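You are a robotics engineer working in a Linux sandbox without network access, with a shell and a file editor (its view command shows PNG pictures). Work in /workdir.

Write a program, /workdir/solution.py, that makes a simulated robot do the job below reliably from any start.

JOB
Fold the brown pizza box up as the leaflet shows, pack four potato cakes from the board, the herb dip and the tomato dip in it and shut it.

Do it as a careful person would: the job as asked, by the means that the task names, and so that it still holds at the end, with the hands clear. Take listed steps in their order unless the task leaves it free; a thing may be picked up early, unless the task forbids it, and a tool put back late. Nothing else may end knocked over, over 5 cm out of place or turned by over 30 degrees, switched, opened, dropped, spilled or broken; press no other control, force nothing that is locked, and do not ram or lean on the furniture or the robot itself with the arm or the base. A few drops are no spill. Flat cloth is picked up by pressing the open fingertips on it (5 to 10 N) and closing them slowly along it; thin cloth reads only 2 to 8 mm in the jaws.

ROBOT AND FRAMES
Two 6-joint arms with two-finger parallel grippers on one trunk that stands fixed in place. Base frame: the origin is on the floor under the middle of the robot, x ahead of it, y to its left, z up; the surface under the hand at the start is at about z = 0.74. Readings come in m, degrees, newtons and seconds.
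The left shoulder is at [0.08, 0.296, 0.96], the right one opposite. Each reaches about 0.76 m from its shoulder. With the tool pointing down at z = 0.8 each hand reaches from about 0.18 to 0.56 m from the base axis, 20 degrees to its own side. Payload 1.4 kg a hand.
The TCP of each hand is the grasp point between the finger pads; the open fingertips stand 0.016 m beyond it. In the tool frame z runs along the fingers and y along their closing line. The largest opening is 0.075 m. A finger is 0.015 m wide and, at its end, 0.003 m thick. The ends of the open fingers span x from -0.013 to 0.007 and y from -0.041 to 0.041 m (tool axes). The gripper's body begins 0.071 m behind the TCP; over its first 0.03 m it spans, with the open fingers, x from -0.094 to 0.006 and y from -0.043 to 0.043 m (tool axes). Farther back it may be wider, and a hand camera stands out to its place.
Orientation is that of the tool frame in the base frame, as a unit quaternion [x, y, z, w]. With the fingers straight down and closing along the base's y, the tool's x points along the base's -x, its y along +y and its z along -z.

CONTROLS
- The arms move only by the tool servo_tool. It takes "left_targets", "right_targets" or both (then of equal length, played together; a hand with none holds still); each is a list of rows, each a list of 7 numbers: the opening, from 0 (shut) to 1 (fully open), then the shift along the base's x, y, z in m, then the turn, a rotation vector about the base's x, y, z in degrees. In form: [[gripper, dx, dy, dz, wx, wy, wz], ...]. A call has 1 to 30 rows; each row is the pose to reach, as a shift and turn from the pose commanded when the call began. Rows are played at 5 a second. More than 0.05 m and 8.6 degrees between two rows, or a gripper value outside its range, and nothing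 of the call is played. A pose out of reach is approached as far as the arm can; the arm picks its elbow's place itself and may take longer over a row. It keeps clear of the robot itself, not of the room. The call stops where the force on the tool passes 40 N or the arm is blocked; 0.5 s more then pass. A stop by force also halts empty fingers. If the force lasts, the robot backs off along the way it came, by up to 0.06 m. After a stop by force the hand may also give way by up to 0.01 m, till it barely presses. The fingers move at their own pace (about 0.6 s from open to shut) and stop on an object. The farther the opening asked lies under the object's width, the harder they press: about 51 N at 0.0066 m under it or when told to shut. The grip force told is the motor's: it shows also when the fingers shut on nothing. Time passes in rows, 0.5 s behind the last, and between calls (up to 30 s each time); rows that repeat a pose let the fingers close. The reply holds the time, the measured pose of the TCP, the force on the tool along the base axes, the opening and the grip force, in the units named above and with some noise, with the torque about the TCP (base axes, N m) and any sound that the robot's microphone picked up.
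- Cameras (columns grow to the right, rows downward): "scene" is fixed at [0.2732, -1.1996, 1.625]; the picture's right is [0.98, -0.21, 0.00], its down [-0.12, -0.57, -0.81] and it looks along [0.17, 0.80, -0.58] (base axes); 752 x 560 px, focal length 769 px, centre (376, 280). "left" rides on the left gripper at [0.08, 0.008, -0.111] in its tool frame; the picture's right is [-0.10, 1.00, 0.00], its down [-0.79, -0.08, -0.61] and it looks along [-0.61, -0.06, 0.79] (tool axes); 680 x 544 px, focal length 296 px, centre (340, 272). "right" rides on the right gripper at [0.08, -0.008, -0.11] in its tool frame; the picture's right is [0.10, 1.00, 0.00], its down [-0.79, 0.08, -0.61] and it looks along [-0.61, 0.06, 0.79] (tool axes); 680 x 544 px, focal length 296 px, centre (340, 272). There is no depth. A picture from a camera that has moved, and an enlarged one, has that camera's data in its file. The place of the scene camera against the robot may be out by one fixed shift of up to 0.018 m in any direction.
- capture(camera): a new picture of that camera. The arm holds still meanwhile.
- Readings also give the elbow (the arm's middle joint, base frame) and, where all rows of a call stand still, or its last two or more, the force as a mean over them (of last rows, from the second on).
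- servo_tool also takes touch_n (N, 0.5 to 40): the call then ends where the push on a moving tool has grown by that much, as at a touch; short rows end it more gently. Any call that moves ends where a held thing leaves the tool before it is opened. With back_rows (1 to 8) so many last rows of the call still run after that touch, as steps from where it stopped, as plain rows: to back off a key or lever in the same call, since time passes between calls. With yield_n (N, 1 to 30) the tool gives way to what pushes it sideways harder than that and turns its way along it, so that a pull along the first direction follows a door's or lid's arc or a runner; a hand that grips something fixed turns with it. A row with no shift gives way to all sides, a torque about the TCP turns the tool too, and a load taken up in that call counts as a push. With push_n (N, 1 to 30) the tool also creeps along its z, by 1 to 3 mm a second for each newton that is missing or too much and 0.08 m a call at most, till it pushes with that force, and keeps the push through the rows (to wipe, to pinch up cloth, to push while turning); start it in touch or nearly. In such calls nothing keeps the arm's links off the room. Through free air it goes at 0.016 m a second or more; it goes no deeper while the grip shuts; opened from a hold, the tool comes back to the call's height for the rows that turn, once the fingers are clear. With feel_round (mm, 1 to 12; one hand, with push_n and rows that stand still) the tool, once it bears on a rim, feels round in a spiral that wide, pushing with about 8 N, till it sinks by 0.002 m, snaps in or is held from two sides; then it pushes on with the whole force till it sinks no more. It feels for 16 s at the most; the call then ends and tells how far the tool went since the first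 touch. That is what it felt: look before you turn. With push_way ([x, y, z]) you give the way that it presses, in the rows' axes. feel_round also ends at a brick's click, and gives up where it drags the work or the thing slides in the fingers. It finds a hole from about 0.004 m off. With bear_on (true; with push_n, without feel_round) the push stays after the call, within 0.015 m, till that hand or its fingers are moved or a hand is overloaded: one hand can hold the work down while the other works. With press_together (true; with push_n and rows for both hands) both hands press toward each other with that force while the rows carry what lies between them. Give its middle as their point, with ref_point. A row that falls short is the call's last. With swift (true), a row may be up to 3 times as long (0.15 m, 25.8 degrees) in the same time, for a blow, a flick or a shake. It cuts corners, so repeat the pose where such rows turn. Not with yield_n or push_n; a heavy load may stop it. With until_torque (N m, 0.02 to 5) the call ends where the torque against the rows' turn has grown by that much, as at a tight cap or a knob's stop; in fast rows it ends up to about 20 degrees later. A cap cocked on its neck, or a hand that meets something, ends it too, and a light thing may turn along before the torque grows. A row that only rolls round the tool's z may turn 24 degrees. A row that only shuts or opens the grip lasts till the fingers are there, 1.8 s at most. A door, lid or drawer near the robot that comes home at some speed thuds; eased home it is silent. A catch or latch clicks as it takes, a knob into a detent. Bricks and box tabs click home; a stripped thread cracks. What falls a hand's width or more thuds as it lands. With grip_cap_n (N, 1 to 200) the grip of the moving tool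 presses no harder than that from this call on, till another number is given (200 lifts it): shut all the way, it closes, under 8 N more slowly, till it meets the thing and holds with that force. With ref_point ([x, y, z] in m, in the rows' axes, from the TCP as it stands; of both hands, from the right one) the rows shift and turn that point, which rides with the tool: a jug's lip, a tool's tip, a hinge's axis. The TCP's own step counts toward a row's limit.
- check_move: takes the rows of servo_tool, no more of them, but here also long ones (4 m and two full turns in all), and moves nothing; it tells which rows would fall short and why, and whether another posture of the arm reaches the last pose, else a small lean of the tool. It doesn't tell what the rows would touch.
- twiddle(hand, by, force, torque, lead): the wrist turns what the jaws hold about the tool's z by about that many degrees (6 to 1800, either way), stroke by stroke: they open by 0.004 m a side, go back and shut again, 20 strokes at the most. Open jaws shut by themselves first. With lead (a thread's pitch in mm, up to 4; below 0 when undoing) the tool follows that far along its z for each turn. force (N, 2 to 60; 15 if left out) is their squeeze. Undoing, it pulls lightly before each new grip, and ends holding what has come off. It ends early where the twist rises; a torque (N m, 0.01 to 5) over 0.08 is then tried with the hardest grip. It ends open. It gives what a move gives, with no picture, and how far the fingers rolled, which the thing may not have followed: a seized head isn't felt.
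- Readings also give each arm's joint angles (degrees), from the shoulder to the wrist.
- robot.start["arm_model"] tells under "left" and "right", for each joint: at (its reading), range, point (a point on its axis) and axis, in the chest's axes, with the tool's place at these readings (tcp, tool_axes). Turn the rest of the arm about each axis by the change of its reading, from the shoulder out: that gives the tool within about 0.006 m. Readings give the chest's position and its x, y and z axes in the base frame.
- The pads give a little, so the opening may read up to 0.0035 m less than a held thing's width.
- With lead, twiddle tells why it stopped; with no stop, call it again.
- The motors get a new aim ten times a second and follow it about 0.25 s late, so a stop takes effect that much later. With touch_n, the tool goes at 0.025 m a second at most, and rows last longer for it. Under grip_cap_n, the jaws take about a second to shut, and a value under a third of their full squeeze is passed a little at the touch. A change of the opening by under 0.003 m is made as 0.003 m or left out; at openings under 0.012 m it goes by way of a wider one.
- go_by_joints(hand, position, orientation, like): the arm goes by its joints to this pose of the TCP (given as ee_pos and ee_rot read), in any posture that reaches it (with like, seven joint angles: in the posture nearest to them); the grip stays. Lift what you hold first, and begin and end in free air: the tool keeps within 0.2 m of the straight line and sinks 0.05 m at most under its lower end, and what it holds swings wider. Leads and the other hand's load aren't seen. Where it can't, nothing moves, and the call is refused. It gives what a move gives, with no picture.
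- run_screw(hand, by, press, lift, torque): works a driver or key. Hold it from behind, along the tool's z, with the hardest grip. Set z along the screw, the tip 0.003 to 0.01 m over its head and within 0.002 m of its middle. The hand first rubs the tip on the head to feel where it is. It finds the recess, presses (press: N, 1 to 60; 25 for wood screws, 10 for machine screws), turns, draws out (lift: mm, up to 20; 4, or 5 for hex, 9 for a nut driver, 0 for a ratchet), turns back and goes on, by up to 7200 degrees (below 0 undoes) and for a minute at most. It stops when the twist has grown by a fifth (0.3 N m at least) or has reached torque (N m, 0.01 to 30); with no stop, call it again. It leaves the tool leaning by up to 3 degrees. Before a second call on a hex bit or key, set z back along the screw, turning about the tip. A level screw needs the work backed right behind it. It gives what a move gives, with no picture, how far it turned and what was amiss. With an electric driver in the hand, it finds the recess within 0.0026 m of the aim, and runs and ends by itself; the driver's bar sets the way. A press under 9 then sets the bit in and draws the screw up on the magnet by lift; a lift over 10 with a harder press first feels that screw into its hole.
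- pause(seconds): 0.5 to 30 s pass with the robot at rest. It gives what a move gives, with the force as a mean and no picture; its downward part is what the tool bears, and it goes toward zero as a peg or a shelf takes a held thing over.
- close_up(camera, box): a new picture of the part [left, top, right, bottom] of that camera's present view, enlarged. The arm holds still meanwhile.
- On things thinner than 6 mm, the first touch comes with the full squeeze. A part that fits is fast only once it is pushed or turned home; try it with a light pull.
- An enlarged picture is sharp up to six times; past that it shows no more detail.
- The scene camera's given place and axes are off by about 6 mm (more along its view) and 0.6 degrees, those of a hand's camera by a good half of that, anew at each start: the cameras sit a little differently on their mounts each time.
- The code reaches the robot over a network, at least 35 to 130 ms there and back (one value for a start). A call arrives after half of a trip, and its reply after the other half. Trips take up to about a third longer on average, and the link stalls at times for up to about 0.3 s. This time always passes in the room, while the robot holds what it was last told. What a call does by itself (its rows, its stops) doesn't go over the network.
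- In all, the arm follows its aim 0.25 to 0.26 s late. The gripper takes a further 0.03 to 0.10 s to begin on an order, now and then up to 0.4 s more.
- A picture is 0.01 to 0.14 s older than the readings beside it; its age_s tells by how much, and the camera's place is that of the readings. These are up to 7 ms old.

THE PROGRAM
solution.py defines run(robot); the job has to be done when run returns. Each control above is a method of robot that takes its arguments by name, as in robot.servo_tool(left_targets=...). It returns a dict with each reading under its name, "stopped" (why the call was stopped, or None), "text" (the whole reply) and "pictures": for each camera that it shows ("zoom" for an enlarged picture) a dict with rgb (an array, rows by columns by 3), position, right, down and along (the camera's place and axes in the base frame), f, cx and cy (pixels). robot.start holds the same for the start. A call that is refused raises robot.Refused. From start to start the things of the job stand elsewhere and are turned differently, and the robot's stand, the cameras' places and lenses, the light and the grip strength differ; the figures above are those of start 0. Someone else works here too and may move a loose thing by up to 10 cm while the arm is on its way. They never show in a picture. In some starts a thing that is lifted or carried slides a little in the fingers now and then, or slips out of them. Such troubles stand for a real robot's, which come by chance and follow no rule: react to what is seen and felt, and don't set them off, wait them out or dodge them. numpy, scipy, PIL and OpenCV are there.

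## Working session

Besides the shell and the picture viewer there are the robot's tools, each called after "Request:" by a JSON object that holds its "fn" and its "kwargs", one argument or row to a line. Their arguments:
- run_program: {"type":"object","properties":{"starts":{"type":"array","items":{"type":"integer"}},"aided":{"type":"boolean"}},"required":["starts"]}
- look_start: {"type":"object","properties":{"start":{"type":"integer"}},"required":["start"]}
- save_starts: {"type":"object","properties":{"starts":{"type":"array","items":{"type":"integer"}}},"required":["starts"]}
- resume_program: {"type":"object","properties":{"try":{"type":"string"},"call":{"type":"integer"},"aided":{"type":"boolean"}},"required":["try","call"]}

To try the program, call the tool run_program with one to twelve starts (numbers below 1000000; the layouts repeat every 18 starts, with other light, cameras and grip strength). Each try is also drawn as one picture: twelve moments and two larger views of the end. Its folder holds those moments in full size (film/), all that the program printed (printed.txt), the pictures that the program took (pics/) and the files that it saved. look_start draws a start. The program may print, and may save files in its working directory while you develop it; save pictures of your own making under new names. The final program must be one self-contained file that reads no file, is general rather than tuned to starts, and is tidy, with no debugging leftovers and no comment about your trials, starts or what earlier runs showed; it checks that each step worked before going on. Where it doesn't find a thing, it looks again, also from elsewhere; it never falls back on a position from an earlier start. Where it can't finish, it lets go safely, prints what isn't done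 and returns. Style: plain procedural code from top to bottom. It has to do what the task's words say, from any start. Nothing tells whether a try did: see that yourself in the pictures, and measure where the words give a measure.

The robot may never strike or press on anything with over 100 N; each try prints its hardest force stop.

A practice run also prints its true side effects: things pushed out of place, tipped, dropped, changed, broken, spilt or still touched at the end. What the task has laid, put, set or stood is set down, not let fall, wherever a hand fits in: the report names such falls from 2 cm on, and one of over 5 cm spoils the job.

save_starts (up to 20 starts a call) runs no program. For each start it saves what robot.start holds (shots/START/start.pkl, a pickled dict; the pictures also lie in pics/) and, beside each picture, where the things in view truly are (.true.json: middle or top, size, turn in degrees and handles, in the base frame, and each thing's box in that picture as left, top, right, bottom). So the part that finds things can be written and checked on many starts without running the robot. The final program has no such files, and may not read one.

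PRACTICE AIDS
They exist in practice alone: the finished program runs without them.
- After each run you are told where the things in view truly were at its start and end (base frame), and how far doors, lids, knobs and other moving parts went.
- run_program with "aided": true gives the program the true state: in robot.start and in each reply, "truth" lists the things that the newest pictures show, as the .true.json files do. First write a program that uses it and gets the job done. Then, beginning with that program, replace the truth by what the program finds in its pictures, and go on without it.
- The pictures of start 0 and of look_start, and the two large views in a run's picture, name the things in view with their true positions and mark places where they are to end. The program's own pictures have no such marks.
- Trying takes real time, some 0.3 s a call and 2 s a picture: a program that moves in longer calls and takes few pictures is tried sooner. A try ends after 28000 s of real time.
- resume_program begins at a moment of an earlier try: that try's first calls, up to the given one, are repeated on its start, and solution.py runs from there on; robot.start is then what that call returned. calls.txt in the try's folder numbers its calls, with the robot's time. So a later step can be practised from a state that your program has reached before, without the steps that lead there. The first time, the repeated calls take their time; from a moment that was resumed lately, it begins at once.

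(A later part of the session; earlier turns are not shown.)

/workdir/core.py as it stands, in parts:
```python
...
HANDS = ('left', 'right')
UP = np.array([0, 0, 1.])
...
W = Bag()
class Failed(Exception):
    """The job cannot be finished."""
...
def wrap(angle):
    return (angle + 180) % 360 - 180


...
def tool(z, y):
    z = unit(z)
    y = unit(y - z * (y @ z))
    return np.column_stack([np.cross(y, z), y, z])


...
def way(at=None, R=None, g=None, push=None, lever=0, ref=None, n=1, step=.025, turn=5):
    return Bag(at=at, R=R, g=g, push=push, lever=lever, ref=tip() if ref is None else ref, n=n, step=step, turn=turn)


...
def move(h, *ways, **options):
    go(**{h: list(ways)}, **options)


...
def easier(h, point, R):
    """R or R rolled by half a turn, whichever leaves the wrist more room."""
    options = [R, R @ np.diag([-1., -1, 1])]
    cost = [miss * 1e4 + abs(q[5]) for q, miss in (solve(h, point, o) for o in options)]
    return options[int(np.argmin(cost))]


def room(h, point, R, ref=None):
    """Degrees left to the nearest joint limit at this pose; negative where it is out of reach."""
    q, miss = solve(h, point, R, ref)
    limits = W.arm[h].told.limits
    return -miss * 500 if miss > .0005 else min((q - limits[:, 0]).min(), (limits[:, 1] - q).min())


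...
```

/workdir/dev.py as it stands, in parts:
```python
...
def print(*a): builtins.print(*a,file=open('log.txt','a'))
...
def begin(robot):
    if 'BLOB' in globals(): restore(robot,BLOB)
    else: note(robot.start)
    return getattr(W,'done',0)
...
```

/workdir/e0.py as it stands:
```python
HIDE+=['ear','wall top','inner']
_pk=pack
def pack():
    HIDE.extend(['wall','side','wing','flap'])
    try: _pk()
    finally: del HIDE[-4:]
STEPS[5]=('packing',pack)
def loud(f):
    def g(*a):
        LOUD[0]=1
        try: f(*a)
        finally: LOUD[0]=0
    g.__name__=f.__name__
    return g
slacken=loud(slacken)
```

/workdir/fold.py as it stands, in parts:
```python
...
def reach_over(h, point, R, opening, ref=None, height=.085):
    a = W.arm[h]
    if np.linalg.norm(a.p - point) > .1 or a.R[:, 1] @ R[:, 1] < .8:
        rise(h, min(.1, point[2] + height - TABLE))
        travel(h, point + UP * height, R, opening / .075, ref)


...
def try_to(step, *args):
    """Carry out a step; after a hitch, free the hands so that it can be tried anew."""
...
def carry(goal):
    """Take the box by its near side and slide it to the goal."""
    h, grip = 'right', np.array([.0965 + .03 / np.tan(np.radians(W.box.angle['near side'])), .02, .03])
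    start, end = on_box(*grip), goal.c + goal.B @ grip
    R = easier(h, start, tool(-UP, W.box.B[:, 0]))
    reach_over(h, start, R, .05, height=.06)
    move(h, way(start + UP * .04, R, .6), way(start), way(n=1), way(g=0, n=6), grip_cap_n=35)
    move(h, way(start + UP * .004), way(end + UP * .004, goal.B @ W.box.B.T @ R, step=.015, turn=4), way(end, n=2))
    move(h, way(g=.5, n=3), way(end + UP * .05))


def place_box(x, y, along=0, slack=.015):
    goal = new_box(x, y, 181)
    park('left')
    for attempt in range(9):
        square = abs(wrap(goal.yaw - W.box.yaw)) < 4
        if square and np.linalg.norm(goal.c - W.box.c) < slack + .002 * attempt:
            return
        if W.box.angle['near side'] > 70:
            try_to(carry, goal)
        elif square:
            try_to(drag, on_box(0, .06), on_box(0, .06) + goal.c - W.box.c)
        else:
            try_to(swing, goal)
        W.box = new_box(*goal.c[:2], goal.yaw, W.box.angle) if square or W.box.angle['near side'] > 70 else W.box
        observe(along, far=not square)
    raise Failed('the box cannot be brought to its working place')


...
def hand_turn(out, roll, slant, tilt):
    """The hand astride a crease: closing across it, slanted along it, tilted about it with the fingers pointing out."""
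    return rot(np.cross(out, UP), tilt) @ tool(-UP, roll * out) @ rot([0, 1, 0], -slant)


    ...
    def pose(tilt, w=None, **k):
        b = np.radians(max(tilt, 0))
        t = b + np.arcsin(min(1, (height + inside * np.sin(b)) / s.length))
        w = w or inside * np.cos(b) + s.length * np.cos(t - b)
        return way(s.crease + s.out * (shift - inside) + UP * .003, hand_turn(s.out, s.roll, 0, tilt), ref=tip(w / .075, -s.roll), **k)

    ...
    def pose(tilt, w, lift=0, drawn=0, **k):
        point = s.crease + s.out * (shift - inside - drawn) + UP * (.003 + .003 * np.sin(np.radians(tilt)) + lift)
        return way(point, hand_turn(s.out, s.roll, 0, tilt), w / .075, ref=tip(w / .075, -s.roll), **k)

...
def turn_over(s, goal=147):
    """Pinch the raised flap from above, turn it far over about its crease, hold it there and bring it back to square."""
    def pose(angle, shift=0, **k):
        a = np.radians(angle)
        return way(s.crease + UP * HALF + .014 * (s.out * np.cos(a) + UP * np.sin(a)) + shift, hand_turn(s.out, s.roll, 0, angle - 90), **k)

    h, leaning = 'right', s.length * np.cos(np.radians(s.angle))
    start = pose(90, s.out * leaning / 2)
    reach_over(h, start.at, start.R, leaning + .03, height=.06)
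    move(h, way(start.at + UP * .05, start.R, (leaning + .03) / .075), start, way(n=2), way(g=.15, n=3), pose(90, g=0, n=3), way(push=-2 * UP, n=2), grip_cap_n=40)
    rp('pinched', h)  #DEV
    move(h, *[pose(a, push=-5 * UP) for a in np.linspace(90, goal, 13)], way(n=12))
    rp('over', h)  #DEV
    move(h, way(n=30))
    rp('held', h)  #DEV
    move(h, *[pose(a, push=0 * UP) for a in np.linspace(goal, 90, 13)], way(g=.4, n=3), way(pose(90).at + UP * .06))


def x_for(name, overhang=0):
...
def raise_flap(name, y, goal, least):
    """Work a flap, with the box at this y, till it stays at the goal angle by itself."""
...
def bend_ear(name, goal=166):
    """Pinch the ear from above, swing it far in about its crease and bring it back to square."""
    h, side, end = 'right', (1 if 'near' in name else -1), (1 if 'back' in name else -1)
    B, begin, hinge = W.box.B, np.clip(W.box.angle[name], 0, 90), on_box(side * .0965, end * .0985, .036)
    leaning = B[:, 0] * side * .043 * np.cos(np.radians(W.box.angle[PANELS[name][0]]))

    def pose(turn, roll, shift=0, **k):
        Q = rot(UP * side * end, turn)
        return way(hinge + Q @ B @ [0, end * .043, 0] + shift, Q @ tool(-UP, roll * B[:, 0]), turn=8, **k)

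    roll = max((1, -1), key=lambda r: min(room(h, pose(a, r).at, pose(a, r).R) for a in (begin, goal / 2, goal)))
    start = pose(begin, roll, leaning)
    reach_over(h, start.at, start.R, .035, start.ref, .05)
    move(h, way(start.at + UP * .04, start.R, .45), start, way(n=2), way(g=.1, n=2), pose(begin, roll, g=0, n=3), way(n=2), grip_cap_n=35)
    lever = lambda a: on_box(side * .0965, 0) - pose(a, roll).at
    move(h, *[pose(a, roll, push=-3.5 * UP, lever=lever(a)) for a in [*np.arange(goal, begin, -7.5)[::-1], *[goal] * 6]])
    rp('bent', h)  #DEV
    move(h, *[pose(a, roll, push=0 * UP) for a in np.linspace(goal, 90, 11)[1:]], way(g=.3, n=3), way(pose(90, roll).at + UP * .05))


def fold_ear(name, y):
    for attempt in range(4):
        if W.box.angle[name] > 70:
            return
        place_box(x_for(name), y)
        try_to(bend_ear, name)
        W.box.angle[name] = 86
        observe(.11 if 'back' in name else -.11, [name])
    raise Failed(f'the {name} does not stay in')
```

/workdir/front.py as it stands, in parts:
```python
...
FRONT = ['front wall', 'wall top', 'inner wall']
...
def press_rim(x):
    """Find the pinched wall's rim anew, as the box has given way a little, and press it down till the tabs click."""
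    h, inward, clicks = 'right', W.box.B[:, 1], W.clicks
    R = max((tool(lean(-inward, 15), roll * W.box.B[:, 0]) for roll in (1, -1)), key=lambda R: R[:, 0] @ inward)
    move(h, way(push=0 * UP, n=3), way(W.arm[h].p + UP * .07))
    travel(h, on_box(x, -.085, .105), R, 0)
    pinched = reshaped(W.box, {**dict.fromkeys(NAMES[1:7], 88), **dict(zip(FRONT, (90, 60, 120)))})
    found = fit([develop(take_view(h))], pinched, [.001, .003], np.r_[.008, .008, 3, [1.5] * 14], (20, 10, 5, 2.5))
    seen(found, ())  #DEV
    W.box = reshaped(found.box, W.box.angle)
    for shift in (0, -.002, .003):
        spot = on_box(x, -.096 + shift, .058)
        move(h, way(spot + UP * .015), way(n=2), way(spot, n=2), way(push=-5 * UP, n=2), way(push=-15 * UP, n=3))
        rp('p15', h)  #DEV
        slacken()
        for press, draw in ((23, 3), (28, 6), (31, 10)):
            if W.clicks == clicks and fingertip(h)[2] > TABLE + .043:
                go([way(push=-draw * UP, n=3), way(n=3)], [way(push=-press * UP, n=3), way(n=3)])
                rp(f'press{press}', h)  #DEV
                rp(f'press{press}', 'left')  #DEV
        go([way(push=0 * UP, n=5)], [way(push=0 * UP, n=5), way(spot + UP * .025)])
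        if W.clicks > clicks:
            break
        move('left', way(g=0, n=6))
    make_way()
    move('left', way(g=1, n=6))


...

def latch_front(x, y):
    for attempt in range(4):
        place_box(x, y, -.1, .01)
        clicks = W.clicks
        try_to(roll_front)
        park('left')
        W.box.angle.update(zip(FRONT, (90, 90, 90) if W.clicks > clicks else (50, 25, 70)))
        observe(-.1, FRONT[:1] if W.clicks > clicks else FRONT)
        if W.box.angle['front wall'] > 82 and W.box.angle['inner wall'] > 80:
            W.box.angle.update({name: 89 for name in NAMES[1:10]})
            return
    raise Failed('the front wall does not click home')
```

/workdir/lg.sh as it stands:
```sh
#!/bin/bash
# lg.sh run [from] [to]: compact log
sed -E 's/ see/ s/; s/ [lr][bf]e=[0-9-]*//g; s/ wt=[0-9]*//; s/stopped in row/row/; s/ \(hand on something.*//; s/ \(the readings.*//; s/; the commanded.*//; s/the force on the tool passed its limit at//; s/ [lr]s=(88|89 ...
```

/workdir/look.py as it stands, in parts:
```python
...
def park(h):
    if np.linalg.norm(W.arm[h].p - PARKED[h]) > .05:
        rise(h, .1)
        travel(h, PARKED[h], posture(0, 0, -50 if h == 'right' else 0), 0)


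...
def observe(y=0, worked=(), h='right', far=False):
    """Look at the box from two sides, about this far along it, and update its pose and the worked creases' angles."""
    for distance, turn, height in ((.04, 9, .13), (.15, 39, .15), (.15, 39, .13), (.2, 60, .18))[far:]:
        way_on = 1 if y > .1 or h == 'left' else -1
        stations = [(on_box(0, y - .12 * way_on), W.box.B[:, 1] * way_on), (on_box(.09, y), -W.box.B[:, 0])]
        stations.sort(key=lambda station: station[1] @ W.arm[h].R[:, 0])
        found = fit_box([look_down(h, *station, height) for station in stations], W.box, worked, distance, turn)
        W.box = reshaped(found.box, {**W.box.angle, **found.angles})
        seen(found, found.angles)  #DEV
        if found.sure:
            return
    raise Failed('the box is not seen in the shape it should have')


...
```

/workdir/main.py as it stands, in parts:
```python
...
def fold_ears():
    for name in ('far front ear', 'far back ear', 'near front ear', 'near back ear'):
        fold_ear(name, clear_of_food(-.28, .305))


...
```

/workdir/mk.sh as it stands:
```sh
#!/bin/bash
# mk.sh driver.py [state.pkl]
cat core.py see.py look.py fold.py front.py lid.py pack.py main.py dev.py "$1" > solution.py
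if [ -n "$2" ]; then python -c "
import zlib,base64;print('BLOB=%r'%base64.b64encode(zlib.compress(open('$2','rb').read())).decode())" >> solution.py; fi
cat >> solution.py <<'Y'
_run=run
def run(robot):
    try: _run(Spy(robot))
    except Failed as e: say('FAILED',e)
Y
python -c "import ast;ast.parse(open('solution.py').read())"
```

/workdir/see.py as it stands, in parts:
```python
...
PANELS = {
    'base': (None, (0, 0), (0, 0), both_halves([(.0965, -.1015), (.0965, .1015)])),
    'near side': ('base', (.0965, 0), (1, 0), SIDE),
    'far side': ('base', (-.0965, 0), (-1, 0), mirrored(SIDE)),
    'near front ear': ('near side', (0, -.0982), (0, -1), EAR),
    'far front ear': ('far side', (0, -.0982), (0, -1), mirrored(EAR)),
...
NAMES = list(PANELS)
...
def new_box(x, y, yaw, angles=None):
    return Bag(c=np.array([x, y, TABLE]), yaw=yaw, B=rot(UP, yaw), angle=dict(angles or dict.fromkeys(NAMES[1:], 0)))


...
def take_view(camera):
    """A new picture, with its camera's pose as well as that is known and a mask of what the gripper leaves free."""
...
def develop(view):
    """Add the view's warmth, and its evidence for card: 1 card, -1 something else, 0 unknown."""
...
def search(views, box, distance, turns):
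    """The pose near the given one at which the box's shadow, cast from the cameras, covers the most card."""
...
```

```bash
cd /workdir && python - <<'P'
def sub(f,a,b):
    s=open(f).read();assert s.count(a)==1,(f,a,s.count(a));open(f,'w').write(s.replace(a,b))
sub('fold.py','''    move(h, *[pose(a, push=0 * UP) for a in np.linspace(goal, 90, 13)], way(g=.4, n=3), way(pose(90).at + UP * .06))
''','''    move(h, *[pose(a, push=0 * UP) for a in np.linspace(goal, 90, 13)], way(g=.4, n=3), way(pose(90).at + UP * .06))
    W.box.angle.update({'far front ear': -13, 'far back ear': -13})  # the floor has splayed them
''')
sub('fold.py','np.clip(W.box.angle[name], 0, 90), on_box','np.clip(W.box.angle[name], -20, 90), on_box')
sub('fold.py','''    reach_over(h, start.at, start.R, .035, start.ref, .05)
    move(h, way(start.at + UP * .04, start.R, .45), start,''','''    reach_over(h, start.at, start.R, .045, start.ref, .05)
    move(h, way(start.at + UP * .04, start.R, .6), start,''')
sub('fold.py','''def fold_ear(name, y):
    for attempt in range(4):
        if W.box.angle[name] > 70:
            return
''','''def fold_ear(name, y):
    side = PANELS[name][0]
    for attempt in range(5):
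        if W.box.angle[name] > 70:
            return
        if W.box.angle[side] < 77 and all(W.box.angle[ear] < 30 for ear in NAMES if PANELS[ear][0] == side):
            raise_flap(side, y, 80.5, 74)
''')
sub('fold.py','''    R = easier(h, start, tool(-UP, W.box.B[:, 0]))
    reach_over(h, start, R, .05, height=.06)
''','''    R = max((easier(h, start, hand_turn(W.box.B[:, 0], 1, slant, 0)) for slant in (0, 25, -25)), key=lambda R: min(2, room(h, start, R)))
    reach_over(h, start, R, .05, height=.06)
''')
sub('fold.py','''    goal = new_box(x, y, 181)
    park('left')
    for attempt in range(9):
        square = abs(wrap(goal.yaw - W.box.yaw)) < 4
''','''    park('left')
    for attempt in range(9):
        askew = wrap(181 - W.box.yaw)
        goal, square = new_box(x, y, W.box.yaw + np.clip(askew, -50, 50)), abs(askew) < 4
''')
sub('look.py','''    for distance, turn, height in ((.04, 9, .13), (.15, 39, .15), (.15, 39, .13), (.2, 60, .18))[far:]:
        way_on''','''    expected = W.box
    for distance, turn, height, lost in ((.04, 9, .13, False), (.15, 39, .15, False), (.15, 39, .13, False), (.06, 15, .18, True), (.15, 39, .14, False))[far:]:
        if lost:
            for hand in HANDS:
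                park(hand)
            W.box = search([develop(take_view('scene'))], expected, .25, np.arange(-150, 151, 5))
        way_on''')
sub('front.py','''    for shift in (0, -.002, .003):
''','''    for shift in (0, -.002):
''')
sub('front.py','''    for attempt in range(4):
        place_box(x, y, -.1)
        try_to(scoop_front)
        park('left')
        W.box.angle['front wall'] = 45
        observe(-.13, FRONT[::2])
        if W.box.angle['front wall'] > 33:
            return
''','''    for attempt in range(5):
        if W.box.angle['front wall'] > 33:
            return
        place_box(x, y, -.1)
        try_to(scoop_front)
        W.box.angle['front wall'] = 45
        park('left')
        observe(-.13, FRONT[::2])
''')
s=open('front.py').read()
s=s[:s.index('def latch_front')]+'''def latch_front(x, y):
    """Roll the inner wall in till the front wall stands by itself, which it does only with the tabs in their slots."""
    for attempt in range(5):
        if W.box.angle['front wall'] > 82:
            W.box.angle.update({**dict.fromkeys(NAMES[1:7], 89), **dict(zip(FRONT, (90, 80, 100)))})
            return
        place_box(x, y, -.1, .01)
        clicks = W.clicks
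        try_to(roll_front)
        W.box.angle.update(zip(FRONT, (90, 80, 100) if W.clicks > clicks else (50, 25, 70)))
        park('left')
        observe(-.1, FRONT[:1] if W.clicks > clicks else FRONT)
    raise Failed('the front wall does not click home')
'''
open('front.py','w').write(s)
P
./mk.sh e0.py; python - <<'P'
exec(open('/workdir/offc.py').read())
print([k for k in globals() if k in('lv','loadvw','draw','load')])
P
cat offc.py | head -30
```

```text
['load', 'draw', 'lv', 'loadvw']
import pickle,json,time,numpy as np
from PIL import Image
[exec(open(f+'.py').read(),globals()) for f in('core','see','look','fold','front','lid','pack','main')]
np.set_printoptions(precision=3,suppress=True,linewidth=200)
def load(s):
    st=pickle.load(open(f'shots/{s}/start.pkl','rb'))
    set_up(Bag(start=st,capture=lambda camera:st)); return st
def draw(view,box,edges=None,sc=1):
    im=cv2.resize(view.rgb,None,fx=sc,fy=sc,interpolation=cv2.INTER_CUBIC)
    fr=cv2.resize(view.free,None,fx=sc,fy=sc);im[fr<.5]=im[fr<.5]//2+np.array([0,60,0],np.uint8)
    for P in panel_corners(box):
        if ((P-view.p)@view.R[:,2]).min()>.02: cv2.polylines(im,[np.round((project(view,(P[::2]+P[1::2])/2)*sc-.5)*16).astype(np.int32)],True,(0,0,255),1,cv2.LINE_AA,4)
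    if edges is not None:
        for u in edges.pixel: cv2.circle(im,tuple(np.round((u*sc-.5)*16).astype(int)),20,(255,0,0),-1,cv2.LINE_AA,4)
    return im
def sheet(ims,cols,name='v/s.png'):
    h,w=max(i.shape[0] for i in ims),max(i.shape[1] for i in ims);S=np.zeros((h*-(-len(ims)//cols),w*cols,3),np.uint8)
    for k,i in enumerate(ims): S[k//cols*h:][:i.shape[0],k%cols*w:][:,:i.shape[1]]=i
    Image.fromarray(S).save(name)
def lv(d):
    v=Bag(**d);v.rgb=cv2.imdecode(d['rgb'],1);v.free=np.unpackbits(d['free'])[:v.rgb.shape[0]*v.rgb.shape[1]].reshape(v.rgb.shape[:2]).astype(np.float32);return develop(v)
def loadvw(f):
    vs,box,W.gain,c,B,truth=pickle.load(open(f,'rb'));return [lv(d) for d in vs],box,c,B,truth
import glob,os,re as _re
def replay(run,n):
    """state and original views of the observation that ended at call n"""
    caps=[int(l.split()[0]) for l in open(f'runs/{run}/calls.txt') if 'capture' in l]
    pics=sorted(glob.glob(f'runs/{run}/pics/*.png'),key=lambda f:int(os.path.basename(f).split('_')[0]));pics=pics[len(pics)-len(caps):]
    d,g,tr,nv,_=pickle.load(open(f'runs/{run}/st{n}.pkl','rb'));vars(W).update(d);k=caps.index(n);vs=[]
    vw=pickle.load(open(f'runs/{run}/vw{n}.pkl','rb'))
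```

```bash
cd /workdir && cat > e11.py <<'P'
HIDE+=['wall top','inner']
def run(robot):
    begin(robot)
    W.box=new_box(.379,-.29,181,{**W.box.angle,'far front ear':86,'far side':71})
    observe(-.11,['far front ear'])
    fold_ears()
P
./mk.sh e11.py runs/101_start14/st524.pkl
```

```text
(no output)
```

Request:
{"fn": "resume_program", "kwargs": {
  "try": "101_start14",
  "call": 524,
  "aided": true
}}

```text
start 14: the program ran to its end; ended at 1136 s after 193 calls; force stops 0; side effects: none; picture: runs/104_start14/film.png
truly, at the start (base frame, m): brown pizza box middle [0.469, -0.301, 0.741], turned 172.0 degrees; potato cake middle [0.533, 0.119, 0.758], turned 144.0 degrees; brown pizza box inside top [0.469, -0.303, 0.743], turned 172.0 degrees; potato cake middle [0.448, 0.109, 0.758], turned -146.0 degrees; potato cake middle [0.528, 0.205, 0.758], turned 4.0 degrees; potato cake middle [0.442, 0.197, 0.758], turned 74.0 degrees; herb dip middle [0.541, 0.028, 0.761], turned -176.0 degrees; tomato dip middle [0.455, 0.021, 0.761], turned -176.0 degrees; board middle [0.491, 0.112, 0.744], turned -176.0 degrees; brown pizza box right front ear middle [0.365, -0.159, 0.741], turned to -0.0 degrees (shut 90.0, open 0.0); brown pizza box right side middle [0.348, -0.285, 0.741], turned to 0.0 degrees (shut 90.0, open 0.0); brown pizza box inner wall middle [0.494, -0.118, 0.741], turned to 0.0 degrees (shut 90.0, open 0.0); brown pizza box wall top middle [0.49, -0.147, 0.741], turned to -0.0 degrees (shut 90.0, open 0.0); brown pizza box front wall middle [0.486, -0.175, 0.741], turned to -0.0 degrees (shut 90.0, open 0.0); brown pizza box right back ear middle [0.332, -0.411, 0.741], turned to 0.0 degrees (shut 90.0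, open 0.0)
truly, at the end (base frame, m): brown pizza box middle [0.405, -0.284, 0.741], turned -176.0 degrees; potato cake middle [0.533, 0.119, 0.758], turned 144.0 degrees; brown pizza box inside top [0.405, -0.286, 0.743], turned -176.0 degrees; potato cake middle [0.448, 0.109, 0.758], turned -146.0 degrees; potato cake middle [0.528, 0.205, 0.758], turned 4.0 degrees; potato cake middle [0.442, 0.197, 0.758], turned 74.0 degrees; herb dip middle [0.541, 0.028, 0.761], turned -176.0 degrees; tomato dip middle [0.455, 0.021, 0.761], turned -176.0 degrees; brown pizza box right back ear middle [0.34, -0.387, 0.771], turned to 89.8 degrees (shut 90.0, open 0.0); brown pizza box left back ear middle [0.481, -0.379, 0.768], turned to 87.1 degrees (shut 90.0, open 0.0); brown pizza box back wall middle [0.414, -0.411, 0.741], turned to -0.0 degrees (shut 90.0, open 0.0); brown pizza box right side middle [0.305, -0.291, 0.767], turned to 82.0 degrees (shut 90.0, open 0.0); brown pizza box left side middle [0.502, -0.277, 0.767], turned to 87.8 degrees (shut 90.0, open 0.0); brown pizza box right front ear middle [0.327, -0.191, 0.771], turned to 89.1 degrees (shut 90.0, open 0.0); brown pizza box left front ear middle [0.466, -0.179, 0.768], turned to 86.0 degrees (shut 90.0, open 0.0); brown pizza box lid middle [0.422, -0.533, 0.741], turned to -0.0 degrees (shut 90.0, open 0.0)
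truly, parts that move: brown pizza box right front ear turns from 90 (shut) to 0 (open) degrees: -0 at the start, -0.7 to 164.3 on the way, 89.1 at the end; brown pizza box right side turns from 90 (shut) to 0 (open) degrees: 0 at the start, 0 to 128.6 on the way, 82 at the end; brown pizza box inner wall turns from 90 (shut) to 0 (open) degrees: 0 at the start, -1.2 to 47.2 on the way, 18.6 at the end; brown pizza box wall top turns from 90 (shut) to 0 (open) degrees: -0 at the start, -0 to 16 on the way, 7 at the end; brown pizza box front wall turns from 90 (shut) to 0 (open) degrees: -0 at the start, -1.8 to 2 on the way, 0.3 at the end; brown pizza box right back ear turns from 90 (shut) to 0 (open) degrees: 0 at the start, -1.1 to 165.1 on the way, 89.8 at the end; brown pizza box right lid wing turns from 90 (shut) to 0 (open) degrees: 0 at the start, 0 to 0.1 on the way, 0.1 at the end; brown pizza box lid turns from 90 (shut) to 0 (open) degrees: 0 at the start, -0.1 to 0.2 on the way, -0 at the end
```

```bash
cd /workdir && W=160 ./lg.sh 104; ./mk.sh e0.py
```

```text
827 s530 @425,-331,172 d-134,-54,-101.9 1/264 | ls=85 rs=81
834 s536 @524,-312,131 d-35,-35,-143.2 12/303 | ls=85 rs=81
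842 s542 @638,-265,98 d79,12,-176.7 46/219 | ls=85 rs=81
861 s553 @561,-277,274 d2,0,-0.8 224/243 ffe=28 | ls=85 rs=81
885 s567 @377,-286,224 d-3,3,0.0 223/285 | ls=85 rs=82
910 s583 @376,-294,181 d-1,3,0.0 192/243 | ls=85 rs=82
949 s601 @388,-300,181 d2,2,-0.4 281/311 fs=89 | rs=81
981 s619 @397,-308,187 d3,1,0.2 202/217 ffe=87 | rs=81
1006 s635 @379,-291,181 d2,1,-0.4 244/272 | rs=82
1031 s651 @390,-286,176 d3,2,-0.6 283/294 fbe=83 | rs=82
1053 s667 @398,-291,180 d1,0,0.1 261/279 | rs=82
1081 s683 @400,-295,177 d1,0,-0.4 195/203 nfe=89 | rs=82
1106 s699 @399,-290,181 d1,1,-0.6 256/276 | rs=82
1136 s717 @398,-290,183 d0,1,-0.4 311/326 nbe=83 | rs=82
```

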